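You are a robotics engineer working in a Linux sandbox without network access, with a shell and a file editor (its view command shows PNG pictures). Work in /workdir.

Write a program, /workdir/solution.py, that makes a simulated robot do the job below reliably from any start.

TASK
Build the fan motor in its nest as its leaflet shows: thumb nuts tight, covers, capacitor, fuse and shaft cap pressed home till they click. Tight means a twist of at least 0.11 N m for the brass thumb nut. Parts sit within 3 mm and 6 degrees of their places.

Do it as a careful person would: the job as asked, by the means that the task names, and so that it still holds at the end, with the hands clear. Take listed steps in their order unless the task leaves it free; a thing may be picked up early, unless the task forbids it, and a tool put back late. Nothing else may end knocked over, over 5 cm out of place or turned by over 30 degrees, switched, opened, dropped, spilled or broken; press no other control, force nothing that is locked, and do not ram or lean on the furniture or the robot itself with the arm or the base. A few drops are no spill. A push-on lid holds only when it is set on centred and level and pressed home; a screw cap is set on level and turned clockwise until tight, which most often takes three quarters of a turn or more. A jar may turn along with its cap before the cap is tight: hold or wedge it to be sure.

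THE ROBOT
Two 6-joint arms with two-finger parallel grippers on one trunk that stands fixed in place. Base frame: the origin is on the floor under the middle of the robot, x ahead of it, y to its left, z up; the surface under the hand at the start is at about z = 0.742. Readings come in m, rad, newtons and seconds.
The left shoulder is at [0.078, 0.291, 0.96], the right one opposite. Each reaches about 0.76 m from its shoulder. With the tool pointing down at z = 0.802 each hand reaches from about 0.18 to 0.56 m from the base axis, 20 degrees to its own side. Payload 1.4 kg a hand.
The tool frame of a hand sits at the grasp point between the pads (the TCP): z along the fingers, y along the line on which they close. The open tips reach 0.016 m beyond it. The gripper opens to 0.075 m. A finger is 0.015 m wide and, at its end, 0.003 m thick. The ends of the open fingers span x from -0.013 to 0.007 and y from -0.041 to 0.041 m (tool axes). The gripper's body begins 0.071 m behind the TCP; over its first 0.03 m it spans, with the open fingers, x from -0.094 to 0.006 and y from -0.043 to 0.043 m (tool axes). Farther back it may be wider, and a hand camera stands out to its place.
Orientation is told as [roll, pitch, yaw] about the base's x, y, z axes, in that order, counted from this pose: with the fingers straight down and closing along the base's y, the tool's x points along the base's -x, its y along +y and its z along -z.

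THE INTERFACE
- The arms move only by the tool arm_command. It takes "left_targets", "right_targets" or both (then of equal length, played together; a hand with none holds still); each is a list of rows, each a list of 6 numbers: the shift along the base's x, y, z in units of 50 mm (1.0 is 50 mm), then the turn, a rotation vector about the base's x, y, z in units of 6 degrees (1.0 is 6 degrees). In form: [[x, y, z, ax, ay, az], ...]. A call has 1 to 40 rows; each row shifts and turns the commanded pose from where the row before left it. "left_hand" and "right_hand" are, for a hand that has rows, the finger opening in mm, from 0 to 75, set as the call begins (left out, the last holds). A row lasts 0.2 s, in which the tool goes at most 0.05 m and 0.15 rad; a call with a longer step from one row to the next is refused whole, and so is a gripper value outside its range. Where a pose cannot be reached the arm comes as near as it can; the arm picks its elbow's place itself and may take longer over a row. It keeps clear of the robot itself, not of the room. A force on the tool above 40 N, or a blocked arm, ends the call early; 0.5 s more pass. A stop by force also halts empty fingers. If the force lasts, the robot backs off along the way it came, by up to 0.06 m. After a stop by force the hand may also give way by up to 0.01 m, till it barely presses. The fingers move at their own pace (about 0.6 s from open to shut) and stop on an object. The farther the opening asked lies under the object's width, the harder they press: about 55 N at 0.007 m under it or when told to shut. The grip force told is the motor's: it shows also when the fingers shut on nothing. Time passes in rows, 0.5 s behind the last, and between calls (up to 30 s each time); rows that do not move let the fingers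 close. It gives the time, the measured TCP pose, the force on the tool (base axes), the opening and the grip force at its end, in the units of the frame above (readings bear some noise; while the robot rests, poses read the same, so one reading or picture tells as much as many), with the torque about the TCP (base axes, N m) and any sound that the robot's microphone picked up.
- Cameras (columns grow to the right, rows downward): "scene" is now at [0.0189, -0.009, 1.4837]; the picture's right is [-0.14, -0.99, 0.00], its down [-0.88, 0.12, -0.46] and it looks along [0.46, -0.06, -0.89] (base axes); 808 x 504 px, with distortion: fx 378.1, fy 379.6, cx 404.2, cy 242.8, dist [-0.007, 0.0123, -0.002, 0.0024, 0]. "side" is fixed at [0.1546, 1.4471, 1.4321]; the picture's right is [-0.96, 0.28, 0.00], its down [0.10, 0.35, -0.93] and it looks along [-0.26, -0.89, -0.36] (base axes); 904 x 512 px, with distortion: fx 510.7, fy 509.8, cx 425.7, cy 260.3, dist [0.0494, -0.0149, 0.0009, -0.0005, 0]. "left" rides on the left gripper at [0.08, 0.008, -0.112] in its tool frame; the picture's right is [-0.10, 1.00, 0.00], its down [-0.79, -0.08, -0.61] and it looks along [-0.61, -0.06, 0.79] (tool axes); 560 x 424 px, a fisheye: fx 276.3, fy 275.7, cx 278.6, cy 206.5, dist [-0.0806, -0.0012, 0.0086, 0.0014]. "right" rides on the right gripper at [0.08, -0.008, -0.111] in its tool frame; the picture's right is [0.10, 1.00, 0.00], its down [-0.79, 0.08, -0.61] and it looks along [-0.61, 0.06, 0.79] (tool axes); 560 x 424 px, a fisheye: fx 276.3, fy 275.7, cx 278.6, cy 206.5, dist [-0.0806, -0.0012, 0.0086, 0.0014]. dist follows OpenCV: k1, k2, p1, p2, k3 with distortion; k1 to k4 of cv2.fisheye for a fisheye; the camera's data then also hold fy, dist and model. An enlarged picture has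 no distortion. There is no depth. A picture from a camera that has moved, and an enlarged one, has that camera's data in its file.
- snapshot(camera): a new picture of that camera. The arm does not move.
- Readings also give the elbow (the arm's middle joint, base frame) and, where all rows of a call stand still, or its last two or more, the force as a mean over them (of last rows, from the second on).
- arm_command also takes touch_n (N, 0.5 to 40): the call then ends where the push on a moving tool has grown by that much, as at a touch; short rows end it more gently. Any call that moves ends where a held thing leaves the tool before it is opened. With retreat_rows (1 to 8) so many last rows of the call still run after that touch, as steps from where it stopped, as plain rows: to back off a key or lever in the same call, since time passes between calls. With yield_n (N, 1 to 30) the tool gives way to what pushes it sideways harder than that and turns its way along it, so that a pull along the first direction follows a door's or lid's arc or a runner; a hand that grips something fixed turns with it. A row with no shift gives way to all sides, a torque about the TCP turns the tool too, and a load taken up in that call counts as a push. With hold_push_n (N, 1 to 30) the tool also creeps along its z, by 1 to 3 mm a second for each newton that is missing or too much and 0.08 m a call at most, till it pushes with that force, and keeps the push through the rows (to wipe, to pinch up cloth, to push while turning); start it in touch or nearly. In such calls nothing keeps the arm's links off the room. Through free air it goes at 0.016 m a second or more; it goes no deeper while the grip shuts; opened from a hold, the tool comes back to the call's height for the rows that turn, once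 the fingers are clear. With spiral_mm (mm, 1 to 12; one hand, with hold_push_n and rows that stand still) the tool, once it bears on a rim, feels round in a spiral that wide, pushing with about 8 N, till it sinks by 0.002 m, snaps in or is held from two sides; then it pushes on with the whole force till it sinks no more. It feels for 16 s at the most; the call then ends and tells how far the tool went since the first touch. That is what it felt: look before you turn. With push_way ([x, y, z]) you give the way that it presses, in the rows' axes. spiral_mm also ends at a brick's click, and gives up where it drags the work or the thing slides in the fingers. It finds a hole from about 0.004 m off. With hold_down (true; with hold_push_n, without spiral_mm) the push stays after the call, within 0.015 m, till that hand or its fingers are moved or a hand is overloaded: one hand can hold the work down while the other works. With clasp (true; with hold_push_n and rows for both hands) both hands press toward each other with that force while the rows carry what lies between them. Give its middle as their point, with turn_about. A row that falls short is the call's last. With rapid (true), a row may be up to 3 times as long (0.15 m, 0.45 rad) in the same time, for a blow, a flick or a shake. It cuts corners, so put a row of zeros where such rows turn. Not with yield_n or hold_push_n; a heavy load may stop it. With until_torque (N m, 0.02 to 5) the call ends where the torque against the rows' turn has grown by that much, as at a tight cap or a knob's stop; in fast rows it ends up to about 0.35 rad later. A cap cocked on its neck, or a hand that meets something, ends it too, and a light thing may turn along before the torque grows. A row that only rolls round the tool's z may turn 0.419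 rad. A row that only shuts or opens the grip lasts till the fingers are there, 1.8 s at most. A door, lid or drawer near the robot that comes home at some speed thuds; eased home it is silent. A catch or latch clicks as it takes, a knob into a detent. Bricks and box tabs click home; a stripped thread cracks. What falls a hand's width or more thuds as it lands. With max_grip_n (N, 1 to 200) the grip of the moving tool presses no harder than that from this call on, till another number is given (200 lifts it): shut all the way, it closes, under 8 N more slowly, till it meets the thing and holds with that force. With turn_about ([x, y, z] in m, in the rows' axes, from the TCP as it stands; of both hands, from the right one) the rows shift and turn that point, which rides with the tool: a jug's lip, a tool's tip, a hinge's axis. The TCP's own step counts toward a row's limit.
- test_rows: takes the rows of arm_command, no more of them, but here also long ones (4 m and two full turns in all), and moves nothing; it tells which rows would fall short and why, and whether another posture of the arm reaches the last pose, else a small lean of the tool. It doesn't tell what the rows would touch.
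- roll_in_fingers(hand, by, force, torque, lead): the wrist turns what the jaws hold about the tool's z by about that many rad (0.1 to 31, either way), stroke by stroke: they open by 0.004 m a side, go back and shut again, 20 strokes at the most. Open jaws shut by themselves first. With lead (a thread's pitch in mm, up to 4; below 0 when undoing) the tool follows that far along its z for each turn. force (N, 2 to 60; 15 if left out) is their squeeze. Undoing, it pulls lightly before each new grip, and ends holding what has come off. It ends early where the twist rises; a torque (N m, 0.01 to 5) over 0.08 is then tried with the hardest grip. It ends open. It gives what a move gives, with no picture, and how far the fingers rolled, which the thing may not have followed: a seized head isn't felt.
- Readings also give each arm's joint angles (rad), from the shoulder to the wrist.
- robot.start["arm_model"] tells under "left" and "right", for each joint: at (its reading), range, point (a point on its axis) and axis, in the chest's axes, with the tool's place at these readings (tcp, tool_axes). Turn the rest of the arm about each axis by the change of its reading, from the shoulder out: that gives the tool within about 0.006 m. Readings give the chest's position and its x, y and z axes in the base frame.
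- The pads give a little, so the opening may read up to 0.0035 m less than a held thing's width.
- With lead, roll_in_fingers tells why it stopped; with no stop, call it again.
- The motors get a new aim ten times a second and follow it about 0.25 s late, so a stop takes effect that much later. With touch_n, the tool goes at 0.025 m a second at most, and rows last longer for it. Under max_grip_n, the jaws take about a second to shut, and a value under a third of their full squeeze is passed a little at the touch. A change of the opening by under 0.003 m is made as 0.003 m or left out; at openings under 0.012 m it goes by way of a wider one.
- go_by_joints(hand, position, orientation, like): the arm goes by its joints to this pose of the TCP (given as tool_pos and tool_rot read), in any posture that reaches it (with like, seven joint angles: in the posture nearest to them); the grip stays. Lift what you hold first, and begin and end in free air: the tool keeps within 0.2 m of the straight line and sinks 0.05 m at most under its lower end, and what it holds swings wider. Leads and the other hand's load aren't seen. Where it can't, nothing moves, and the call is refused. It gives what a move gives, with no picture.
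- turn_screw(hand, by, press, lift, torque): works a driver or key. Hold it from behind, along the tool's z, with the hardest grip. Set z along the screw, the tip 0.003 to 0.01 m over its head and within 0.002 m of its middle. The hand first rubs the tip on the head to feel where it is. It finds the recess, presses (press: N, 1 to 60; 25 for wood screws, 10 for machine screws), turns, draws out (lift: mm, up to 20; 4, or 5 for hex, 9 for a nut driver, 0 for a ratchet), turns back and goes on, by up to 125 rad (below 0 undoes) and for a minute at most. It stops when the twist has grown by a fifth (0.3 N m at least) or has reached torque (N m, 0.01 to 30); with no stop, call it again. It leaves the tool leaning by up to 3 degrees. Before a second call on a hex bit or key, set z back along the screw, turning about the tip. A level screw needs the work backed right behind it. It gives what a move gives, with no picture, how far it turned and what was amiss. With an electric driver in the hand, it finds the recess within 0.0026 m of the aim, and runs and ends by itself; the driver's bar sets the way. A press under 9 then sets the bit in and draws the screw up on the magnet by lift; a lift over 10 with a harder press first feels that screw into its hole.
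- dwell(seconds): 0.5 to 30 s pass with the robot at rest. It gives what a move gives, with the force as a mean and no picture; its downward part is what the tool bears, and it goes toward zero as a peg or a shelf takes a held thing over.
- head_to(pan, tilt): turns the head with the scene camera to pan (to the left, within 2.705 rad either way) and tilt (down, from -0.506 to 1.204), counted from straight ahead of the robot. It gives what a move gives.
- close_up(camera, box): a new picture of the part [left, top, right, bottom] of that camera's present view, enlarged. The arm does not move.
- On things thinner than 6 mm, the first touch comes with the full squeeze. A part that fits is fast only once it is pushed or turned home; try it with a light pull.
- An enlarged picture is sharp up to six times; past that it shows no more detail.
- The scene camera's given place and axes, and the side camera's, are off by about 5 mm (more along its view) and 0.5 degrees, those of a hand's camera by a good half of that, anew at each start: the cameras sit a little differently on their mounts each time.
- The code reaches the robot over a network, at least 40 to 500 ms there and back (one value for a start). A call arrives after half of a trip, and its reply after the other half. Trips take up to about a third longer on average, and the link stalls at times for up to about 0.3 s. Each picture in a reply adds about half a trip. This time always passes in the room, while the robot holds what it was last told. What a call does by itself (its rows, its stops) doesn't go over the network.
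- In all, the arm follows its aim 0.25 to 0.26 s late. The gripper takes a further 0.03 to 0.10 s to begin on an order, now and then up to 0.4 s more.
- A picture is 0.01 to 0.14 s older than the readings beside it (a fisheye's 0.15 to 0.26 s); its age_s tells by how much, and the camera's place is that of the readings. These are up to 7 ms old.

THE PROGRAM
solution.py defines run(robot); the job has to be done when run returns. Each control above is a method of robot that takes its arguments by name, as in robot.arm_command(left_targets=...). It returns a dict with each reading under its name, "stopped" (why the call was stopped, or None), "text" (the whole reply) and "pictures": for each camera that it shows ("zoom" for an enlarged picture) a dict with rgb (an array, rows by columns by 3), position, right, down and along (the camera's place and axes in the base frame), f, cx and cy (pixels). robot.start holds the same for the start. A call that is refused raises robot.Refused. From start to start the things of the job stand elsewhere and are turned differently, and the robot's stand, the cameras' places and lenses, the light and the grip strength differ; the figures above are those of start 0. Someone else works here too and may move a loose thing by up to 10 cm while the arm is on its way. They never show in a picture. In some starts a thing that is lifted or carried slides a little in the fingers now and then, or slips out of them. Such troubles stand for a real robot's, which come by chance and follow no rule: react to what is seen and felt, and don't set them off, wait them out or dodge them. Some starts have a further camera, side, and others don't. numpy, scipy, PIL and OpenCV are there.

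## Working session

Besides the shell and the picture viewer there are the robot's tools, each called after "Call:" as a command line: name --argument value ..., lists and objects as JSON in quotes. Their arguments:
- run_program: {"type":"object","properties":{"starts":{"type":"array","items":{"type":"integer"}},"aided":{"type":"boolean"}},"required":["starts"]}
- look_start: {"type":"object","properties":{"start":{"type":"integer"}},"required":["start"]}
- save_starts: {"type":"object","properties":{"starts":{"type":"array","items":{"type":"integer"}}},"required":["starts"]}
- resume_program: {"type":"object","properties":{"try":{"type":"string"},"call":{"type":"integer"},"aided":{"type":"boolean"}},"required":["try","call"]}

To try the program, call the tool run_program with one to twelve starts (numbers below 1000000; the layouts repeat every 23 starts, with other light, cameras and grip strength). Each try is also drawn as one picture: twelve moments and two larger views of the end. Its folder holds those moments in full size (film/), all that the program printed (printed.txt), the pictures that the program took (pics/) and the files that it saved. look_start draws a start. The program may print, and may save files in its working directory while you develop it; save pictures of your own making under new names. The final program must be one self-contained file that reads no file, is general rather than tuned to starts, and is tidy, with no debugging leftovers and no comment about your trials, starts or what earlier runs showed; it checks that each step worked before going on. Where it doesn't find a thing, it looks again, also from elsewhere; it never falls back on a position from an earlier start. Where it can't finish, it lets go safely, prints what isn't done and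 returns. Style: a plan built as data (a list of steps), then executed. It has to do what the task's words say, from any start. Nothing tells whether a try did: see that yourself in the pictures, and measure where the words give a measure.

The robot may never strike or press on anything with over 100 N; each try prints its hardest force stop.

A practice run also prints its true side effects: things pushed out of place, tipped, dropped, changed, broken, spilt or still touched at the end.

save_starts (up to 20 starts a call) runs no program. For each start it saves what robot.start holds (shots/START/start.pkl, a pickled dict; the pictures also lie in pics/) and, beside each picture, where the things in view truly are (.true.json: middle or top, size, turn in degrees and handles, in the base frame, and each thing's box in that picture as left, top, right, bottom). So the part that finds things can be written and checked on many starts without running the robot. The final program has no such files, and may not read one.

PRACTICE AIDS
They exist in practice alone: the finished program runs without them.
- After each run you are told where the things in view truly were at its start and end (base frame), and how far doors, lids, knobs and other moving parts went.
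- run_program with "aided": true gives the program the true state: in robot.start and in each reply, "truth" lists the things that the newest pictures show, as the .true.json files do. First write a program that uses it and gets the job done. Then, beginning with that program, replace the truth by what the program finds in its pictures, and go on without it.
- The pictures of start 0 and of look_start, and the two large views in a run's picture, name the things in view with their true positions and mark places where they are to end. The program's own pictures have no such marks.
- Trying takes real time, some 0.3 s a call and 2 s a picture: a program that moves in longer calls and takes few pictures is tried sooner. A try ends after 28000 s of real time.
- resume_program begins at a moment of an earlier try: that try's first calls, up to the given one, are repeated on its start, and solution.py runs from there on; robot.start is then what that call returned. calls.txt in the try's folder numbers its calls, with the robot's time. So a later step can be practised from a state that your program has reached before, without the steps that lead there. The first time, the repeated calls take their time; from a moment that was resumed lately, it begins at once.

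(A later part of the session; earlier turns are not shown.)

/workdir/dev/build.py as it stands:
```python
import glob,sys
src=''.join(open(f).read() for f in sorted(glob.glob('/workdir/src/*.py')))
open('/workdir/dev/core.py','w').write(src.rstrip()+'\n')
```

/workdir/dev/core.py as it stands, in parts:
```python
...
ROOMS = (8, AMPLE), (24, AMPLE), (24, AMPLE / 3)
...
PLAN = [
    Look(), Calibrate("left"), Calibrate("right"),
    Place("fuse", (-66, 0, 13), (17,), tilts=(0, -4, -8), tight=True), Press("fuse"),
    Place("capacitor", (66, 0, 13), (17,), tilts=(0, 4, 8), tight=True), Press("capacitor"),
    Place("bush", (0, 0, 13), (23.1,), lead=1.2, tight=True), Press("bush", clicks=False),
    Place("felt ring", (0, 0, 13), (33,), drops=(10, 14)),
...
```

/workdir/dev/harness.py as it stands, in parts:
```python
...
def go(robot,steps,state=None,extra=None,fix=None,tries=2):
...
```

```bash
cd /workdir && cat src/72_fitting.py src/75_screw.py dev/harness.py
```

```text
# ---------------------------------------------------------------- fitting a part

class Fitting:
    """A held part on its way down into its seat."""

    OFFSETS = np.array([(0, 0), (0, 0), (1.3, 0), (-1.3, 0), (0, 1), (0, -1), (2.4, 0), (-2.4, 0), (1.2, 1.2), (-1.2, -1.2),
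                        (1.2, -1.2), (-1.2, 1.2)]) * MM

    def __init__(self, bench, thing, step, plan):
        self.bench, self.thing, self.step, self.plan, self.hand = bench, thing, step, plan, plan.hand
        self.goal = plan.tool @ inverse(plan.grasp)
        self.seat = pose(carry(bench.pose(bench.nest), np.array(step.seat) * MM), turn_onto(self.goal[:3, 2], UP) @ self.goal[:3, :3])
        self.drops = self.goal[2, 3] > self.seat[2, 3] + 2 * MM
        self.leans = angle_between(self.goal[:3, 2], UP) > 2.5 * DEG
        self.guide = bench.last_built(step.guide)
        self.widest = min(0.45 * thing.kind.bulk.half.min(), 7 * MM)

    @property
    def point(self):
        return self.bench.belief[self.thing][:3, 3]

    def foot(self):
        return self.bench.pose(self.thing)[:3, 3]

    def height(self):
        return self.foot()[2] - TABLE_Z

    def proud(self):
        """How far the part is over its seat."""
        return self.foot()[2] - self.seat[2, 3]

    def target(self, height, guided=False):
        """The place of the part's foot at a height over the table; if guided, on the axis of the part that it meets."""
        place = np.r_[self.goal[:2, 3], TABLE_Z + height]
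        if guided and self.guide is not self.bench.nest:
            place[:2] = carry(self.bench.pose(self.guide), UP * self.guide.kind.height)[:2]
        return place

    def tool(self, place):
        return pose(place, self.goal[:3, :3]) @ inverse(self.bench.belief[self.thing])

    def look(self, place):
        bench = self.bench
        bench.orient(self.hand)
        bench.belief.loosen(self.thing, bench.IN_HAND / 9)
        bench.check_hold(self.hand, self.thing, [place - UP * 0.015])
        bench.study(self.hand, bench.view, self.guide)

    def line_up(self, height):
        for _ in range(4):
            self.look(self.target(height, True))
            over = self.target(height + 8 * MM, True)
            if clearance(gripper(self.hand.width), self.tool(self.goal[:3, 3]), self.bench.obstacles(), 0) < -4 * MM:
                raise Trouble(f"the {self.thing.name} has moved in the fingers")
            tilt = np.linalg.norm(vector_of(self.bench.pose(self.thing) @ inverse(self.goal)))
            if np.linalg.norm((self.foot() - over) * [1, 1, 0.5]) < 3.5 * MM and tilt < 2 * DEG:
                break
            self.hand.settle(self.hand.line(self.tool(over), 0.01))

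    def enter(self, gate, depth, guided):
        """Rubs the part about on the rim of a gate until it sinks in, or is caught in the middle."""
        hand, extra, trail = self.hand, np.zeros(3), []
        sight = spin(2, heading(self.foot() - hand.camera()[:3, 3]))[:, :2]
        lead = hand.line(self.tool(self.target(gate - MM, guided)), 3 * MM)
        for k, offset in enumerate(np.tile(self.OFFSETS, (2, 1))):
            place = self.target(gate - MM, guided) + sight @ offset
            hand.rub(self.tool(place + extra), self.point, 1.2 + 0.05 * k, min((2 + k) * MM, self.widest), lead)
            self.look(place)
            aside = np.linalg.norm((self.foot() - self.target(gate, guided))[:2])
            trail.append(self.foot())
            caught = k > 2 and aside < 1.5 * MM and np.ptp(trail[-3:], axis=0).max() < 0.5 * MM and self.height() < gate + MM
            if caught or aside < 4 * MM and self.height() < gate - depth:
                return
            if aside < 4 * MM or self.height() > gate + MM:
                lead, extra = (), np.clip(extra + (place - self.foot()) * [0.5, 0.5, 0], -4 * MM, 4 * MM)
            else:
                over = self.tool(self.target(gate + 8 * MM, guided))
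                hand.glide(moved(hand.true(), UP * (gate + 8 * MM - self.height())))
                lead = [*hand.line(over, 3 * MM), *hand.line(self.tool(place), 3 * MM, over)]
        raise Trouble(f"the {self.thing.name} does not go in")

    def lower(self, height, force):
        """Lets the part down to a height, where it bears on what it meets."""
        tool = self.tool(self.target(height))
        self.hand.rub(tool, self.point, force, force * 2 * MM, self.hand.line(tool, 3 * MM))

    def run(self):
        gates, end = np.array(self.step.gates) * MM, self.goal[2, 3] - TABLE_Z
        top = max(self.step.top * MM, end)
        travel(self.bench, self.hand, self.tool(self.target(top + 12 * MM, True)))
        try:
            self.line_up(top)
            for k, gate in enumerate(gates[gates > end + 2 * MM]):
                self.enter(gate, min(self.step.lead * MM, gate - end) / 2, k == 0)
            self.lower(end, 0 if self.drops else 2)
        except Trouble:
            self.hand.glide(moved(self.hand.true(), UP * max(0, top + 12 * MM - self.height())))
            raise

    def inspect(self):
        """Looks at the part once it is let go; tells how far over its seat it is, and how much it leans."""
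        bench, hand, thing = self.bench, self.hand, self.thing
        hand.settle([hand.q])
        bench.orient(hand)
        bench.put(thing, self.seat, spread((0.8, 0.8, 2), (2, 2, 1)))
        if not bench.look(hand, thing, doubt=spread(3, 6)):
            thing.lost = True
            raise Trouble(f"the {thing.name} is not in its seat")
        return self.proud(), angle_between(bench.pose(thing)[:3, 2], UP)

    def thumb(self, most):
        """Presses on the part, which was let go, with the fingertips."""
        bench, hand, turn = self.bench, self.hand, self.plan.tool[:3, :3]
        opening, height = np.array(self.thing.kind.thumb) * MM
        tip = FINGERTIPS[np.argmin(FINGERTIPS @ turn[2])]
        touch = pose(carry(bench.pose(self.thing), UP * height) - turn @ tip, turn)
        if np.linalg.norm((touch - hand.true())[:3, 3]) > 0.05:
            travel(bench, hand, moved(touch, UP * 0.06), self.plan.opening)
        hand.settle(hand.line(moved(touch, UP * 8 * MM), 0.008))
        hand.grip(opening)
        bench.orient(hand)
        hand.sounds = ""
        hand.rub(touch, tip, 1.5, 0, hand.line(touch, 3 * MM))
        self.press(touch, tip, most)
        hand.grip(self.plan.opening)
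        hand.glide(moved(touch, UP * 0.02))

    def press(self, tool, point, most):
        """Pushes a point of the tool down ever harder, until there is a click; then eases off."""
        hand, force = self.hand, 0
        while force < most and not hand.clicked():
            force = 0 if hand.push(tool, point, np.linspace(force, force + 4, 4)[1:]) else force + 4
            if not force:
                break
        hand.push(tool, point, np.linspace(force, 0, 4))
        self.thing.clicked |= hand.clicked()


# ---------------------------------------------------------------- screwing a nut down

TIGHT = 0.125       # N m
THREAD_PITCH = 0.8 * MM
NUT_OPENING = 26 * MM
STROKE_STEP = 7.5 * DEG
BRIEF_SHAKE = np.array([1.5, 1.5, -1.3, -1.3, 1, 1, -0.6, -0.6, 0])


def widest_stroke(bench, nut, seat):
    """The hand that can turn a nut farthest in one go, its pose at the stroke's start, and the stroke's angle."""
    grasps, yaws = grasps_of(nut.kind), np.arange(np.pi, -np.pi, -STROKE_STEP / 2)
    obstacles = bench.obstacles([nut])
    obstacles = obstacles[(obstacles[:, 2] > seat[2] + 2 * MM) & (np.linalg.norm((obstacles[:, :3] - seat)[:, :2], axis=1) > 4 * MM)]
    best = -np.inf, None, None, 0
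    for hand, lean in itertools.product(bench.hands, range(17)):
        tools = np.array([pose(seat, spin(2, heading(seat - hand.base) + yaw)) @ grasps.tools[33 + lean] for yaw in yaws])
        reached = hand.reaches(np.array([tools, pose(UP * 0.03) @ tools]), 0.08).all(0)
        gaps = np.array([ok and clearance(gripper(NUT_OPENING), tool, obstacles, 0.005) for ok, tool in zip(reached, tools)])
        for least, risk in ((4 * MM, 0), (1.5 * MM, 0.4)):
            for run in np.split(np.arange(len(gaps)), np.nonzero(np.diff(gaps > least))[0] + 1):
                run = run[max(0, len(run) - 49) // 2:][:49]
                merit = np.log(len(run)) - 0.02 * lean - 0.25 * (hand is not nut.fitting.hand) - risk
                if gaps[run[0]] > least and len(run) > 4 and merit > best[0]:
                    best = merit, hand, tools[run[0]], (len(run) - 1) * STROKE_STEP / 2
    if best[1] is None:
        raise Trouble("no hand can turn the nut")
    return best[1:]


def turn_nut(hand, start, seat, sweep, angle):
    """Strokes a nut clockwise by an angle, or till the fingers slip on it; gives the twist that it then bears."""
    def arc(end, step):
        return hand.joints(np.array([motion(np.r_[0, 0, 0, -UP * turn], seat) @ start for turn in np.linspace(0, end, round(end / step) + 1)]))

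    def stroke(opening, legs):
        """Turns leg by leg, opens and goes back; gives the twist after each leg, or nothing if the hold was bad."""
        twists = []
        for _ in range(3):
            if np.linalg.norm((hand.true() - start)[:3, 3]) > 4 * MM:
                hand.settle(whole[:1])
        for leg in legs:
            if hand.move(leg, opening) or abs(hand.width - max(opening, 17 * MM)) > 2 * MM:
                break
            twists.append(hand.wrench[5])
        back = whole[np.abs(whole - hand.q).sum(1).argmin()::-1]
        hand.settle([*[hand.aim - hand.bias(hand.aim)] * len(legs[:3]), *back], NUT_OPENING, BRIEF_SHAKE)
        return twists

    whole, steps, firm = arc(sweep, STROKE_STEP), arc(min(sweep, 32 * DEG), 4 * DEG)[:, None], 0
    for _ in range(int(angle / sweep) + 1):
        twists = stroke(0, [whole])
        if not twists:
            return 0
        firm = firm + 1 if twists[0] > 0.09 else 0
        if firm == 2:
            break
    idle, loaded = stroke(NUT_OPENING, steps[::2])[1:], stroke(0, steps)[3:]
    return np.mean(loaded) - np.mean(idle) if idle and loaded else 0


def screw_down(bench, nut, seat):
    """Turns a nut until it is tight, and sees between whiles how far it has gone down."""
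    hand, start, sweep = widest_stroke(bench, nut, seat)
    over, twist = moved(start, UP * 0.024), 0
    travel(bench, hand, over, NUT_OPENING)
    for _ in range(8):
        bench.orient(hand)
        bench.belief.loosen(nut, spread((0.1, 0.1, 3), 0.3))
        if not bench.look(hand, nut, doubt=spread((0.5, 0.5, 3), 2)):
            raise Trouble("the nut is not on its post")
        height = bench.pose(nut)[2, 3] - seat[2]
        if twist > TIGHT and height < 1.5 * MM:
            return
        hand.settle(hand.line(start, 6 * MM))
        twist = turn_nut(hand, start, seat, sweep, 2 * np.pi * (max(height, 0) / THREAD_PITCH + 2))
        lifted = moved(hand.true(), UP * (over - hand.true())[2, 3])
        hand.settle([*hand.line(lifted, 6 * MM), *hand.line(over, 0.01, lifted)])
    raise Trouble("the nut does not come tight")
"""dev harness: logging, overlays, state pickles"""
import sys,os,pickle,io,types,traceback,time
sys.path.insert(0,'/workdir/dev')
import numpy as np,cv2
np.set_printoptions(precision=1,suppress=True,linewidth=200)
C=types.ModuleType('core');sys.modules['core']=C
_src=open('/workdir/dev/core.py').read();open('core_used.py','w').write(_src);exec(compile(_src,os.path.abspath('core_used.py'),'exec'),C.__dict__)
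from core import *
G=types.SimpleNamespace(n=0,t=0,B=None,R=None,truth=None,on=True,hook=None)
LOG=open('log.txt','w',buffering=1)
def log(*a): print(G.n,'%.0fs'%G.t,*a,file=LOG)
class Proxy:
    def __init__(s,r): s._r=r;s.start=r.start;s.Refused=r.Refused
    def __getattr__(s,k):
        f=getattr(s._r,k)
        def g(**kw):
            G.n+=1;r=f(**kw);G.t=r.get('time_s',G.t);G.last=r
            if r.get('truth'):G.truth=r['truth']
            if r.get('stopped'):log('STOPPED',r['stopped'])
            for line in r.get('text','').split('\n'):
                if line and not line.startswith(('left','right','chest','head pan','time_s','stopped','stops so far')) and k!='close_up':log('TEXT',line[:260])
            return r
        return g
class P(pickle.Pickler):
    def persistent_id(s,o):
        if isinstance(o,Proxy):return 'robot'
        if isinstance(o,C.Kind):return next(k for k,v in {**KINDS,'nest':NEST}.items() if v is o)
        if isinstance(o,C.View):return 'none'
class U(pickle.Unpickler):
    def persistent_load(s,k): return G.R if k=='robot' else None if k=='none' else {**KINDS,'nest':NEST}[k]
def save(tag,*st):
    with open(f'state_{tag}_{G.n}.pkl','wb') as f:P(f).dump((G.n,G.B,st))
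def load(path):
    G.n,G.B,st=U(open(path,'rb')).load()
    for t in G.B.things:
        if t.strain is None:t.strain=np.eye(4)
    for h in G.B.hands:h.__dict__.setdefault('sounds','')
    G.B.__dict__.setdefault('frame',(808,504));G.B.__dict__.setdefault('shunned',[])
    if not hasattr(G.B,'built'):
        G.B.built=[t for t in G.B.things if t.built]
        for t in G.B.things:t.clicked=False;t.fitting=None
    return st
def rel(T):
    N=G.B.pose(G.B.nest);L=inverse(N)@T;p=L[:3,3]/MM;p[2]=(T[2,3]-TABLE_Z)/MM
    return 'at %s tilt %s yaw %.1f'%(p,np.degrees(L[:2,2]),np.degrees(np.arctan2(L[1,0],L[0,0])))
def held(h): return next((t for t in G.B.things if t.holder is h),None) if G.B else None
def wrapm(cls,name,after=None,before=None):
    f=getattr(cls,name)
    def g(*a,**k):
        x=before(*a,**k) if before else None
        r=f(*a,**k)
        if after:after(r,x,*a,**k)
        return r
    setattr(cls,name,g)
def a_send(r,x,h,aims,*a,**k):
    if G.B is None or G.B.nest.lost:return
    t=held(h);who=[f.name for f in traceback.extract_stack()[:-2] if f.name not in('g','move','send')][-2:]
    log(' ',h.side[0],'.'.join(who),len(aims),rel(G.B.pose(t)) if t else 'tcp %s'%(h.true()[:3,3]/MM),'F',h.wrench[:3],'w%.1f g%.0f'%(h.width/MM,h.squeeze),'Tz%.2f'%h.wrench[5] if 'stroke' in who else '')
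wrapm(C.Hand,'send',a_send)
NL=open('nudge.txt','w',buffering=1)
def a_nudge(r,x,h,point,shift): print(*np.round(np.r_[x[0]*1e3,(x[1]-x[0])*1e3,(h.aim-x[0])*1e3,(h.q-x[0])*1e3,h.bias(h.q)*1e3,shift*1e3,(carry(h.true(),point)-carry(h.true(x[0]),point))*1e3,h.wrench[2]],2),file=NL)
wrapm(C.Hand,'nudge',a_nudge,lambda h,*a:(h.q,h.aim))
def a_fit(r,x,*a,**k): G.fit=r
wrapm(C.View,'fit',a_fit)
def a_study(r,x,B,h,V,t,*a,**k):
    f=G.fit;tw=twist_of(f.motion,f.about)
    log('   see',t.name,'ok' if r else 'NO','sup %.2f n%d'%(f.support,f.count),'d',tw[:3]/MM,tw[3:]/DEG,rel(B.pose(t)) if t is not B.nest else '')
    if not hasattr(V,'im'):V.im=(255*(V.rgb/255.)**.75).astype(np.uint8);pickle.dump((dict(rgb=None,f=V.f,cx=V.centre[0],cy=V.centre[1]),V.camera,h.true(),h.width,t.name,x),open(f'v_{G.n}.pkl','wb'));cv2.imwrite(f'raw_{G.n}.png',V.rgb[...,::-1])
    cam=V.camera;V.camera=h.camera()
    Pt,_=V.edges(B.bodies(B.group(t)),B.in_the_way(h,V,t),8)
    for u in V.project(Pt):cv2.circle(V.im,tuple(int(round(x*16)) for x in u),18,((255,0,255) if t.holder else (0,255,255)) if r else (255,0,0),-1,cv2.LINE_AA,4)
    V.camera=cam;cv2.imwrite(f'look_{G.n}.jpg',V.im[::-1,::-1,::-1])
wrapm(C.Bench,'study',a_study,lambda B,h,V,t,*a,**k:B.pose(t))
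def a_plan(p,x,B,t,*a,**k):
    pit=lambda T:np.arctan2(-T[2,0],-T[2,2])/DEG
    log('PLAN',t.name,p and '%s pitch %.0f>%.0f final %s cost %.1f open %.0f goal %s'%(p.hand.side,pit(B.pose(t)@p.grasp),pit(p.tool),p.final,p.cost,p.opening/MM,rel(p.goal)))
wrapm(C,'plan_carry',a_plan);wrapm(C,'plan_held',a_plan);wrapm(C,'plan_aside',a_plan);wrapm(C,'plan_rough',a_plan)
def a_way(r,x,V,k,T,m=0):
    if m:log('   marks',[float(round(V.marked(k,T@motion(np.r_[0,0,0,np.pi*j/2,0,0],k.middle)),1)) for j in range(4)],'FLIP'*(r is not T))
wrapm(C.View,'right_way_round',a_way)
C.print=lambda *a:log('PRINT',*a)
wrapm(C.Bench,'recognise',lambda r,x,B,h,t:r or log('OTHERWISE',t.name,rel(B.pose(t))))
def a_over(S,x,B):
    G.S=S;cv2.imwrite(f'over_{G.n}.png',S.view.rgb[...,::-1])
wrapm(C.Bench,'overview',a_over)
def a_survey(r,x,B,*a,**k):
    G.B=B;log('SURVEY lost',[t.name for t in B.things if t.lost])
    V=G.S.view;im=V.rgb.copy()
    for u in V.project(V.edges(B.bodies(B.present()),(),4)[0]):cv2.circle(im,tuple(int(round(x*16)) for x in u),10,(255,0,255),-1,cv2.LINE_AA,4)
    cv2.imwrite(f'survey_{G.n}.jpg',im[...,::-1])
wrapm(C.Bench,'survey',a_survey)
wrapm(C.Bench,'aim_camera',lambda r,x,B,h:log('mount',r,'%.2f'%G.fit.support,twist_of(G.fit.motion,G.fit.about)*1e3))
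def a_cal(r,x,B,h): log('offsets',h.side,h.error()*1e3,'trim',h.trim*1e3)
wrapm(C,'calibrate',a_cal)
wrapm(C,'turn_nut',lambda r,x,h,st,se,sw,an:log('TWIST %.3f sweep %.0f lean %.0f asked %.1f turns'%(r,sw/DEG,angle_between(st[:3,2],-UP)/DEG,an/6.28)))
wrapm(C,'fetch',lambda r,x,*a,**k:save('f%02d'%G.k,*r))
def go(robot,steps,state=None,extra=None,fix=None,tries=2):
    C.TRIES=tries
    G.R=Proxy(robot);k=-1;skip=None
    try:
        if state:
            import glob
            st=load(sorted(glob.glob(f'/workdir/runs/{state[0]}*/state_*_{state[1]}.pkl'))[-1])
            if st:
                f=C.fetch
                def once(*a,**kw): C.fetch=f;return st
                C.fetch=once
            if fix:fix(G.B)
        else: G.B=C.Bench(G.R,[s.part for s in PLAN if isinstance(s,Place)])
        for k in steps:
            G.k=k
            if k==skip:continue
            if C.fetch.__name__!='once':save('s%02d'%k)
            log('==== STEP',k,PLAN[k])
            if not C.perform(G.B,PLAN[k]):
                print('GAVE UP at',k,PLAN[k],'call',G.n)
                if k not in(3,4,5,6,13,19,27,30):return
                skip=k+1 if k in(3,5) else None
        save('s%02d'%(k+1))
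        if extra:extra(G.B)
        print('done',G.n,'calls')
    except Exception as e:
        log(traceback.format_exc());print('FAIL at call',G.n,repr(e)[:200])
```

```bash
cd /workdir
cat > solution.py <<'E'
import sys;sys.path.insert(0,'/workdir/dev')
from harness import *
def run(robot): go(robot,range(len(PLAN)),tries=3)
E
python dev/build.py; python dev/mock0.py 0 2>&1 | tail -3
```

```text
GAVE UP at 1 find the left hand's true place call 36
ok 0 36 calls 245 rows 0.8805274015016457
```

Call:
run_program --starts '[55,80,28,63,25,26,27,59]'

```text
start 55: the program ran to its end; ended at 950 s after 413 calls; force stops 0; side effects: mo stator is still touched; picture: runs/033_start55/film.png
truly, at the start (base frame, m): stator middle [0.366, 0.235, 0.763], turned 24.0 degrees; rotor middle [0.708, -0.008, 0.809], turned 77.0 degrees; front motor shield middle [0.496, -0.106, 0.756], turned 145.0 degrees; bronze bush middle [0.274, 0.031, 0.752], turned -172.0 degrees; felt ring middle [0.303, 0.087, 0.75], turned -76.0 degrees; red spacer middle [0.253, 0.171, 0.748], turned 132.0 degrees; bronze bush middle [0.225, 0.139, 0.752], turned 165.0 degrees; felt ring middle [0.55, 0.172, 0.75], turned 27.0 degrees; red spacer middle [0.41, -0.061, 0.748], turned 177.0 degrees; brass thumb nut middle [0.589, 0.075, 0.749], turned -138.0 degrees; brass thumb nut middle [0.69, -0.053, 0.749], turned 71.0 degrees; brass thumb nut middle [0.594, -0.155, 0.749], turned 66.0 degrees; brass thumb nut middle [0.456, -0.206, 0.749], turned -157.0 degrees; black bearing cover middle [0.317, -0.028, 0.754], turned -153.0 degrees; blue bearing cover middle [0.361, 0.038, 0.754], turned 25.0 degrees; black capacitor middle [0.444, 0.003, 0.751], turned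 38.0 degrees
truly, at the end (base frame, m): stator middle [0.13, 0.508, 0.96], turned 79.0 degrees; rotor middle [0.708, -0.008, 0.809], turned 77.0 degrees; front motor shield middle [0.496, -0.106, 0.756], turned 145.0 degrees; bronze bush middle [0.476, 0.076, 0.765], turned -98.0 degrees; felt ring middle [0.303, 0.087, 0.75], turned -76.0 degrees; red spacer middle [0.253, 0.171, 0.748], turned 132.0 degrees; bronze bush middle [0.225, 0.139, 0.752], turned 165.0 degrees; felt ring middle [0.476, 0.076, 0.763], turned 6.0 degrees; red spacer middle [0.477, 0.077, 0.784], turned -153.0 degrees; brass thumb nut middle [0.589, 0.075, 0.749], turned -138.0 degrees; brass thumb nut middle [0.69, -0.053, 0.749], turned 71.0 degrees; brass thumb nut middle [0.662, -0.109, 0.748], turned -13.0 degrees; brass thumb nut middle [0.456, -0.206, 0.749], turned -157.0 degrees; black bearing cover middle [0.477, 0.076, 0.768], turned -78.0 degrees; blue bearing cover middle [0.361, 0.038, 0.754], turned 25.0 degrees; black capacitor middle [0.523, 0.029, 0.77], turned 134.0 degrees
GAVE UP at 14 set the stator in call 413

start 80: the program ran to its end; ended at 1326 s after 534 calls; force stops 0; side effects: mo bush0 on the floor; mo base is still touched; picture: runs/033_start80/film.png
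truly, at the start (base frame, m): stator middle [0.46, 0.251, 0.763], turned -90.0 degrees; rotor middle [0.53, -0.242, 0.764], turned 166.0 degrees; front motor shield middle [0.455, -0.127, 0.756], turned -83.0 degrees; bronze bush middle [0.628, 0.172, 0.752], turned -173.0 degrees; felt ring middle [0.329, 0.1, 0.75], turned -54.0 degrees; red spacer middle [0.381, 0.271, 0.748], turned -122.0 degrees; bronze bush middle [0.326, -0.084, 0.752], turned 142.0 degrees; felt ring middle [0.329, 0.194, 0.75], turned 92.0 degrees; red spacer middle [0.34, 0.034, 0.748], turned 138.0 degrees; brass thumb nut middle [0.377, -0.157, 0.749], turned -131.0 degrees; brass thumb nut middle [0.416, 0.033, 0.749], turned 175.0 degrees; brass thumb nut middle [0.486, -0.053, 0.749], turned -30.0 degrees; brass thumb nut middle [0.501, -0.224, 0.749], turned 32.0 degrees; black bearing cover middle [0.392, 0.167, 0.754], turned 14.0 degrees; blue bearing cover middle [0.623, 0.01, 0.754], turned 157.0 degrees; black capacitor middle [0.334, -0.033, 0.751], turned -21.0 degrees
truly, at the end (base frame, m): stator middle [0.518, 0.201, 0.763], turned -76.0 degrees; rotor middle [0.53, -0.242, 0.764], turned 166.0 degrees; front motor shield middle [0.455, -0.127, 0.756], turned -83.0 degrees; bronze bush middle [-0.61, 1.232, 0.008], turned -76.0 degrees; felt ring middle [0.152, 0.5, 0.913], turned -92.0 degrees; red spacer middle [0.38, 0.271, 0.748], turned -121.0 degrees; bronze bush middle [0.152, 0.501, 0.915], turned -138.0 degrees; felt ring middle [0.329, 0.194, 0.75], turned 92.0 degrees; red spacer middle [0.15, 0.512, 0.929], turned -121.0 degrees; brass thumb nut middle [0.377, -0.157, 0.749], turned -131.0 degrees; brass thumb nut middle [0.416, 0.033, 0.749], turned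 175.0 degrees; brass thumb nut middle [0.486, -0.053, 0.749], turned -30.0 degrees; brass thumb nut middle [0.501, -0.224, 0.749], turned 32.0 degrees; black bearing cover middle [0.151, 0.502, 0.917], turned 7.0 degrees; blue bearing cover middle [0.623, 0.01, 0.754], turned 157.0 degrees; black capacitor middle [0.193, 0.463, 0.95], turned -44.0 degrees
GAVE UP at 14 set the stator in call 534

start 28: the program ran to its end; ended at 1686 s after 655 calls; force stops 0; side effects: none; picture: runs/033_start28/film.png
truly, at the start (base frame, m): stator middle [0.464, -0.129, 0.763], turned 150.0 degrees; rotor middle [0.473, -0.407, 0.809], turned -87.0 degrees; front motor shield middle [0.37, -0.5, 0.756], turned 88.0 degrees; bronze bush middle [0.244, -0.211, 0.752], turned 135.0 degrees; felt ring middle [0.215, -0.105, 0.75], turned -11.0 degrees; red spacer middle [0.472, -0.291, 0.748], turned -45.0 degrees; bronze bush middle [0.185, -0.378, 0.752], turned 108.0 degrees; felt ring middle [0.343, -0.082, 0.75], turned 122.0 degrees; red spacer middle [0.188, -0.228, 0.748], turned -141.0 degrees; brass thumb nut middle [0.265, -0.44, 0.749], turned 103.0 degrees; brass thumb nut middle [0.219, -0.157, 0.749], turned -162.0 degrees; brass thumb nut middle [0.33, -0.431, 0.749], turned 33.0 degrees; brass thumb nut middle [0.22, -0.421, 0.749], turned -81.0 degrees; black bearing cover middle [0.294, -0.199, 0.754], turned -83.0 degrees; blue bearing cover middle [0.242, -0.306, 0.754], turned 90.0 degrees; black capacitor middle [0.294, -0.379, 0.751], turned -66.0 degrees
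truly, at the end (base frame, m): stator middle [0.464, -0.129, 0.763], turned 150.0 degrees; rotor middle [0.473, -0.407, 0.809], turned -87.0 degrees; front motor shield middle [0.37, -0.5, 0.756], turned 88.0 degrees; bronze bush middle [0.391, -0.284, 0.765], turned 89.0 degrees; felt ring middle [0.215, -0.105, 0.75], turned -11.0 degrees; red spacer middle [0.343, -0.105, 0.748], turned -3.0 degrees; bronze bush middle [0.185, -0.378, 0.752], turned 108.0 degrees; felt ring middle [0.391, -0.284, 0.763], turned 166.0 degrees; red spacer middle [0.188, -0.228, 0.748], turned -141.0 degrees; brass thumb nut middle [0.265, -0.44, 0.749], turned 103.0 degrees; brass thumb nut middle [0.219, -0.157, 0.749], turned -162.0 degrees; brass thumb nut middle [0.33, -0.431, 0.749], turned 33.0 degrees; brass thumb nut middle [0.22, -0.421, 0.749], turned -81.0 degrees; black bearing cover middle [0.39, -0.284, 0.768], turned -69.0 degrees; blue bearing cover middle [0.242, -0.306, 0.754], turned 90.0 degrees; black capacitor middle [0.39, -0.35, 0.77], turned -89.0 degrees
GAVE UP at 12 set the spacer in call 655

start 63: the program ran to its end; ended at 1620 s after 617 calls; force stops 0; side effects: none; picture: runs/033_start63/film.png
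truly, at the start (base frame, m): stator middle [0.357, 0.084, 0.763], turned 136.0 degrees; rotor middle [0.518, -0.318, 0.809], turned -140.0 degrees; front motor shield middle [0.607, -0.152, 0.756], turned 47.0 degrees; bronze bush middle [0.39, 0.146, 0.752], turned 161.0 degrees; felt ring middle [0.529, 0.076, 0.75], turned -108.0 degrees; red spacer middle [0.655, -0.259, 0.748], turned 176.0 degrees; bronze bush middle [0.299, -0.077, 0.752], turned 132.0 degrees; felt ring middle [0.258, -0.025, 0.75], turned -36.0 degrees; red spacer middle [0.51, -0.252, 0.748], turned -141.0 degrees; brass thumb nut middle [0.471, -0.217, 0.749], turned 54.0 degrees; brass thumb nut middle [0.601, -0.327, 0.749], turned 82.0 degrees; brass thumb nut middle [0.565, -0.212, 0.749], turned 105.0 degrees; brass thumb nut middle [0.753, -0.153, 0.749], turned 66.0 degrees; black bearing cover middle [0.435, -0.166, 0.754], turned 169.0 degrees; blue bearing cover middle [0.342, -0.037, 0.754], turned -132.0 degrees; black capacitor middle [0.401, -0.085, 0.751], turned -148.0 degrees
truly, at the end (base frame, m): stator middle [0.357, 0.084, 0.763], turned 136.0 degrees; rotor middle [0.518, -0.318, 0.809], turned -140.0 degrees; front motor shield middle [0.607, -0.152, 0.756], turned 47.0 degrees; bronze bush middle [0.512, -0.032, 0.765], turned 103.0 degrees; felt ring middle [0.512, -0.032, 0.763], turned -157.0 degrees; red spacer middle [0.655, -0.259, 0.748], turned 176.0 degrees; bronze bush middle [0.299, -0.077, 0.752], turned 132.0 degrees; felt ring middle [0.258, -0.025, 0.75], turned -36.0 degrees; red spacer middle [0.297, 0.024, 0.748], turned -101.0 degrees; brass thumb nut middle [0.471, -0.217, 0.749], turned 54.0 degrees; brass thumb nut middle [0.601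, -0.327, 0.749], turned 82.0 degrees; brass thumb nut middle [0.565, -0.212, 0.749], turned 105.0 degrees; brass thumb nut middle [0.753, -0.153, 0.749], turned 66.0 degrees; black bearing cover middle [0.512, -0.031, 0.768], turned 125.0 degrees; blue bearing cover middle [0.342, -0.037, 0.754], turned -132.0 degrees; black capacitor middle [0.559, -0.078, 0.77], turned 135.0 degrees
GAVE UP at 3 set the fuse in call 111
GAVE UP at 12 set the spacer in call 617

start 25: the program ran to its end; ended at 1813 s after 550 calls; force stops 0; side effects: none; picture: runs/033_start25/film.png
truly, at the start (base frame, m): stator middle [0.425, 0.133, 0.763], turned -100.0 degrees; rotor middle [0.674, -0.06, 0.809], turned -100.0 degrees; front motor shield middle [0.643, -0.232, 0.756], turned 15.0 degrees; bronze bush middle [0.278, -0.043, 0.752], turned -5.0 degrees; felt ring middle [0.549, 0.079, 0.75], turned 139.0 degrees; red spacer middle [0.296, 0.035, 0.748], turned 85.0 degrees; bronze bush middle [0.456, -0.079, 0.752], turned 23.0 degrees; felt ring middle [0.372, 0.018, 0.75], turned 121.0 degrees; red spacer middle [0.416, -0.061, 0.748], turned -86.0 degrees; brass thumb nut middle [0.587, -0.134, 0.749], turned 159.0 degrees; brass thumb nut middle [0.533, -0.161, 0.749], turned 165.0 degrees; brass thumb nut middle [0.621, 0.012, 0.749], turned -139.0 degrees; brass thumb nut middle [0.559, -0.197, 0.749], turned 137.0 degrees; black bearing cover middle [0.359, -0.077, 0.754], turned -48.0 degrees; blue bearing cover middle [0.464, -0.137, 0.754], turned 134.0 degrees; black capacitor middle [0.504, -0.244, 0.751], turned 13.0 degrees
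truly, at the end (base frame, m): stator middle [0.51, -0.032, 0.801], turned -135.0 degrees; rotor middle [0.374, -0.112, 0.765], turned -170.0 degrees; front motor shield middle [0.643, -0.232, 0.756], turned 15.0 degrees; bronze bush middle [0.278, -0.043, 0.752], turned -5.0 degrees; felt ring middle [0.511, -0.031, 0.763], turned -159.0 degrees; red spacer middle [0.296, 0.035, 0.748], turned 85.0 degrees; bronze bush middle [0.511, -0.031, 0.765], turned -53.0 degrees; felt ring middle [0.372, 0.018, 0.75], turned 121.0 degrees; red spacer middle [0.5, -0.043, 0.787], turned -95.0 degrees; brass thumb nut middle [0.587, -0.134, 0.749], turned 159.0 degrees; brass thumb nut middle [0.533, -0.161, 0.749], turned 165.0 degrees; brass thumb nut middle [0.621, 0.012, 0.749], turned -139.0 degrees; brass thumb nut middle [0.559, -0.197, 0.749], turned 137.0 degrees; black bearing cover middle [0.511, -0.031, 0.768], turned -125.0 degrees; blue bearing cover middle [0.464, -0.137, 0.754], turned 134.0 degrees; black capacitor middle [0.543, -0.263, 0.751], turned -10.0 degrees
GAVE UP at 5 set the capacitor in call 232
GAVE UP at 15 set the rotor in call 550

start 26: the program ran to its end; ended at 1053 s after 375 calls; force stops 0; side effects: mo stator on the floor; mo base is still touched; picture: runs/033_start26/film.png
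truly, at the start (base frame, m): stator middle [0.432, 0.137, 0.763], turned -84.0 degrees; rotor middle [0.608, -0.015, 0.809], turned -176.0 degrees; front motor shield middle [0.414, -0.22, 0.756], turned -89.0 degrees; bronze bush middle [0.462, -0.15, 0.752], turned -112.0 degrees; felt ring middle [0.524, 0.123, 0.75], turned 88.0 degrees; red spacer middle [0.287, -0.162, 0.748], turned -127.0 degrees; bronze bush middle [0.617, 0.148, 0.752], turned -107.0 degrees; felt ring middle [0.316, 0.068, 0.75], turned 142.0 degrees; red spacer middle [0.62, 0.1, 0.748], turned 92.0 degrees; brass thumb nut middle [0.484, -0.286, 0.749], turned -50.0 degrees; brass thumb nut middle [0.571, -0.147, 0.749], turned 25.0 degrees; brass thumb nut middle [0.63, -0.151, 0.749], turned -51.0 degrees; brass thumb nut middle [0.398, -0.029, 0.749], turned 22.0 degrees; black bearing cover middle [0.333, -0.005, 0.754], turned -45.0 degrees; blue bearing cover middle [0.281, -0.3, 0.754], turned 118.0 degrees; black capacitor middle [0.295, -0.224, 0.751], turned 93.0 degrees
truly, at the end (base frame, m): stator middle [0.395, 0.078, 0.04], turned -54.0 degrees; rotor middle [0.608, -0.015, 0.809], turned -176.0 degrees; front motor shield middle [0.414, -0.22, 0.756], turned -89.0 degrees; bronze bush middle [0.099, 0.541, 0.933], turned 31.0 degrees; felt ring middle [0.524, 0.123, 0.75], turned 88.0 degrees; red spacer middle [0.287, -0.162, 0.748], turned -127.0 degrees; bronze bush middle [0.617, 0.148, 0.752], turned -107.0 degrees; felt ring middle [0.099, 0.54, 0.931], turned 60.0 degrees; red spacer middle [0.1, 0.543, 0.951], turned 134.0 degrees; brass thumb nut middle [0.484, -0.286, 0.749], turned -50.0 degrees; brass thumb nut middle [0.571, -0.147, 0.749], turned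 25.0 degrees; brass thumb nut middle [0.63, -0.151, 0.749], turned -51.0 degrees; brass thumb nut middle [0.398, -0.029, 0.749], turned 22.0 degrees; black bearing cover middle [0.099, 0.541, 0.935], turned 83.0 degrees; blue bearing cover middle [0.281, -0.3, 0.754], turned 118.0 degrees; black capacitor middle [0.16, 0.567, 0.933], turned 23.0 degrees
GAVE UP at 14 set the stator in call 375

start 27: the program ran to its end; ended at 540 s after 185 calls; force stops 0; side effects: mo capacitor is still touched; picture: runs/033_start27/film.png
truly, at the start (base frame, m): stator middle [0.46, -0.099, 0.763], turned -90.0 degrees; rotor middle [0.334, -0.631, 0.765], turned 152.0 degrees; front motor shield middle [0.449, -0.468, 0.756], turned 170.0 degrees; bronze bush middle [0.321, -0.239, 0.752], turned 117.0 degrees; felt ring middle [0.615, -0.283, 0.75], turned 70.0 degrees; red spacer middle [0.372, -0.26, 0.748], turned -75.0 degrees; bronze bush middle [0.655, -0.223, 0.752], turned 100.0 degrees; felt ring middle [0.578, -0.346, 0.75], turned 113.0 degrees; red spacer middle [0.31, -0.195, 0.748], turned -63.0 degrees; brass thumb nut middle [0.319, -0.076, 0.749], turned 109.0 degrees; brass thumb nut middle [0.361, -0.376, 0.749], turned 115.0 degrees; brass thumb nut middle [0.374, -0.319, 0.749], turned 29.0 degrees; brass thumb nut middle [0.534, -0.542, 0.749], turned 155.0 degrees; black bearing cover middle [0.636, -0.157, 0.754], turned 81.0 degrees; blue bearing cover middle [0.38, -0.193, 0.754], turned -174.0 degrees; black capacitor middle [0.324, -0.328, 0.751], turned -94.0 degrees
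truly, at the end (base frame, m): stator middle [0.46, -0.099, 0.763], turned -90.0 degrees; rotor middle [0.337, -0.634, 0.764], turned 151.0 degrees; front motor shield middle [0.449, -0.468, 0.756], turned 170.0 degrees; bronze bush middle [0.321, -0.239, 0.752], turned 117.0 degrees; felt ring middle [0.615, -0.283, 0.75], turned 70.0 degrees; red spacer middle [0.372, -0.26, 0.748], turned -75.0 degrees; bronze bush middle [0.655, -0.223, 0.752], turned 100.0 degrees; felt ring middle [0.578, -0.346, 0.75], turned 113.0 degrees; red spacer middle [0.31, -0.195, 0.748], turned -63.0 degrees; brass thumb nut middle [0.319, -0.076, 0.749], turned 109.0 degrees; brass thumb nut middle [0.361, -0.376, 0.749], turned 115.0 degrees; brass thumb nut middle [0.374, -0.319, 0.749], turned 29.0 degrees; brass thumb nut middle [0.534, -0.542, 0.749], turned 155.0 degrees; black bearing cover middle [0.636, -0.157, 0.754], turned 81.0 degrees; blue bearing cover middle [0.38, -0.193, 0.754], turned -174.0 degrees; black capacitor middle [0.112, -0.515, 0.982], turned -108.0 degrees
GAVE UP at 5 set the capacitor in call 145
GAVE UP at 7 set the bush in call 185

start 59: the program ran to its end; ended at 1003 s after 339 calls; force stops 1, the hardest at 42 N; side effects: mo base is still touched; picture: runs/033_start59/film.png
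truly, at the start (base frame, m): stator middle [0.359, 0.226, 0.763], turned -45.0 degrees; rotor middle [0.576, 0.197, 0.809], turned 113.0 degrees; front motor shield middle [0.599, -0.045, 0.756], turned -57.0 degrees; bronze bush middle [0.438, -0.053, 0.752], turned -101.0 degrees; felt ring middle [0.285, 0.112, 0.75], turned -122.0 degrees; red spacer middle [0.401, -0.093, 0.748], turned -78.0 degrees; bronze bush middle [0.224, 0.102, 0.752], turned 164.0 degrees; felt ring middle [0.445, 0.304, 0.75], turned 105.0 degrees; red spacer middle [0.34, 0.088, 0.748], turned 123.0 degrees; brass thumb nut middle [0.618, 0.134, 0.749], turned 15.0 degrees; brass thumb nut middle [0.719, -0.075, 0.749], turned -6.0 degrees; brass thumb nut middle [0.477, 0.258, 0.749], turned 24.0 degrees; brass thumb nut middle [0.554, -0.224, 0.749], turned -68.0 degrees; black bearing cover middle [0.593, -0.177, 0.754], turned 104.0 degrees; blue bearing cover middle [0.399, 0.058, 0.754], turned 74.0 degrees; black capacitor middle [0.514, -0.117, 0.751], turned -130.0 degrees
truly, at the end (base frame, m): stator middle [0.375, 0.172, 0.763], turned -66.0 degrees; rotor middle [0.576, 0.197, 0.809], turned 113.0 degrees; front motor shield middle [0.599, -0.045, 0.756], turned -57.0 degrees; bronze bush middle [0.178, 0.518, 0.915], turned 31.0 degrees; felt ring middle [0.285, 0.112, 0.75], turned -122.0 degrees; red spacer middle [0.401, -0.093, 0.748], turned -78.0 degrees; bronze bush middle [0.224, 0.102, 0.752], turned 164.0 degrees; felt ring middle [0.179, 0.517, 0.913], turned -8.0 degrees; red spacer middle [0.175, 0.525, 0.932], turned 167.0 degrees; brass thumb nut middle [0.618, 0.134, 0.749], turned 15.0 degrees; brass thumb nut middle [0.719, -0.075, 0.749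], turned -6.0 degrees; brass thumb nut middle [0.477, 0.258, 0.749], turned 24.0 degrees; brass thumb nut middle [0.554, -0.224, 0.749], turned -68.0 degrees; black bearing cover middle [0.178, 0.519, 0.917], turned 178.0 degrees; blue bearing cover middle [0.308, 0.053, 0.754], turned 79.0 degrees; black capacitor middle [0.227, 0.564, 0.916], turned 41.0 degrees
GAVE UP at 14 set the stator in call 339
```

```bash
cd /workdir; cat dev/s.sh dev/e.sh dev/l.sh; for r in 55 80 26 59; do echo "#### $r"; bash dev/s.sh 033_start$r | cut -c1-330; done
```

```text
#!/bin/bash
# s.sh RUN : one line per step
python3 - "$@" <<'P'
import sys,glob,re
for d in sorted(sum((glob.glob(f'/workdir/runs/{a}*') for a in sys.argv[1:]),[])):
    print('#',d.split('/')[-1]);out=[]
    for l in open(d+'/log.txt'):
        m=re.match(r'(\d+) (\d+)s +(.*)',l)
        if not m:
            if 'Error' in l and out:out[-1]+=' '+l.strip()[:100]
            continue
        n,t,x=m.groups()
        if x.startswith('==== STEP'):
            w=x.split();out.append(f"{w[2]}@{n} {w[5] if w[3]=='set' else w[3]}")
        elif not out:continue
        elif x.startswith('PLAN'):
            p=re.search(r'(left|right) pitch (\S+) final (\w)',x);out[-1]+=' '+(p[1][0]+p[2]+('' if p[3]=='T' else '*') if p else 'NONE') if 'open' not in x or 'held' not in x else ''
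        elif 'enter.rub' in x:out[-1]+='r'
        elif 'enter.glide' in x:out[-1]+='^'
        elif x.startswith('TWIST'):w=x.split();out[-1]+=f' tw{w[1]}/{w[3]}'
        elif x.startswith('OTHERWISE'):out[-1]+=f' OTHERWISE@{n}'
        elif 'thumb.rub' in x:out[-1]+=' THUMB'
        elif x.startswith('STOPPED'):out[-1]+='T' if 'torque' in x else f' [{n} stop '+x.split('): ')[-1][:22]+']'
        elif x.startswith('TEXT heard'):out[-1]+=' ('+x[12:30].strip()+')'
        elif x.startswith('PRINT'):out[-1]+=f' !{n} '+x[6:70].replace('Trouble: ','')
        elif x.startswith('SURVEY'):out[-1]+=' '+x[7:]
    print('; '.join(re.sub(r's{4,}',lambda m:f's{len(m[0])}',o) for o in out if not re.fullmatch(r'\S+ press',o)),'| end',n,t+'s')
P
#!/bin/bash
# e.sh RUN from to name : compact trace of sightings and pushes
awk -v a=$2 -v b=$3 '$1+0>=a && $1+0<=b && $1~/^[0-9]+$/' /workdir/runs/$1*/log.txt | grep -E "see $4|press.push|STOP|PRINT|heard|marks|PLAN" | sed -E 's/ +/ /g; s/\[ /[/g; s/ \]/]/g' | awk '/ see /{match($0,/at \[[^]]*\] tilt \[[^]]*\]/); a=substr($0,RSTART+3,RLENGTH-3); match($0,/sup [0-9.]*/); printf "%s%s %s %s | ", $1, ($0~/ NO /?"NO":""), substr($0,RSTART+5,3), a; next} /press.push/{match($0,/(at|tcp) \[[^]]*\]/); a=substr($0,RSTART+3,RLENGTH-3); match($0,/F \[[^]]*\]/); printf "P%s %s | ", a, substr($0,RSTART+2,RLENGTH-2); next}{$2="";print substr($0,1,110)}' | sed -E 's/ tilt//g; s/\. / /g; s/\.\]/]/g; s/-0 /0 /g'
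#!/bin/bash
# l.sh RUN from to [grep -v pattern]
awk -v a=$2 -v b=$3 '$1+0>=a && $1+0<=b && $1~/^[0-9]+$/' /workdir/runs/$1*/log.txt | grep -Ev "${4:-zzzz}" | sed -E 's/^([0-9]+) [0-9]+s +/\1 /; s/ +/ /g; s/\[ /[/g; s/ \]/]/g; s/-0\. /0 /g; s/-0\.\]/0]/g; s/\. / /g; s/\.\]/]/g' | cut -c1-150
#### 55
# 033_start55
0@0 find lost []; 1@6 find; 2@14 find; 3@23 fuse r18>18* r-38>52* l28>28 l29>31rrrrrrrrrrrrrrrrrrr (snap); 5@145 capacitor l2>2* l50>-40* l12>12 OTHERWISE@185 l52>-38* OTHERWISE@187 l11>12 l12>12rr (snap)r; 7@216 bush l16>16 l16>16r; 9@245 felt l-16>-16 [252 stop the held thing left th] l-16>-17r; 10@268 black l-20>-20 l-20>-19r
#### 80
# 033_start80
0@0 find lost []; 1@6 find; 2@14 find; 3@23 fuse l46>-44* l28>28 l26>27rrrrr^rr^r^rrrr (snap); 5@112 capacitor l14>14* r-38>52 r-37>55r (snap); 7@163 bush l28>28* l16>16 l15>16r !215 the bush is not in its seat lost ['bush'] l16>16 l16>16rrr^r^r^rr^r^rrr^rrrrr^rrrrr^r^rr !327 the bush does not go in l6>0* lost ['bush'] l16>16 l1
#### 26
# 033_start26
0@0 find lost []; 1@6 find; 2@14 find; 3@23 fuse r2>2* l50>-40* OTHERWISE@40 r11>10* OTHERWISE@43 l51>-40* OTHERWISE@47 r11>10* OTHERWISE@50 l51>-40* OTHERWISE@54 r18>18* l50>-40* OTHERWISE@74 r18>18* [82 stop the held thing left th] !83 stopped in row 4 (right hand): the held thing left the  lost [] r10>10* l50>-40* OTHERWISE@1
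#### 59
# 033_start59
0@0 find lost []; 1@6 find; 2@14 find; 3@24 fuse l10>10* l-38>52* !57 something is in the way where the fuse was to be set do l61>-32* lost [] l-38>52* l28>28 l28>31r (snap); 5@117 capacitor r10>10* OTHERWISE@120 r13>14* OTHERWISE@122 r9>10* l54>-36* r36>36 r36>37rrr; 6@187 press THUMB (snap); 7@202 bush l16>16 l15>16r; 9@236 fe
```

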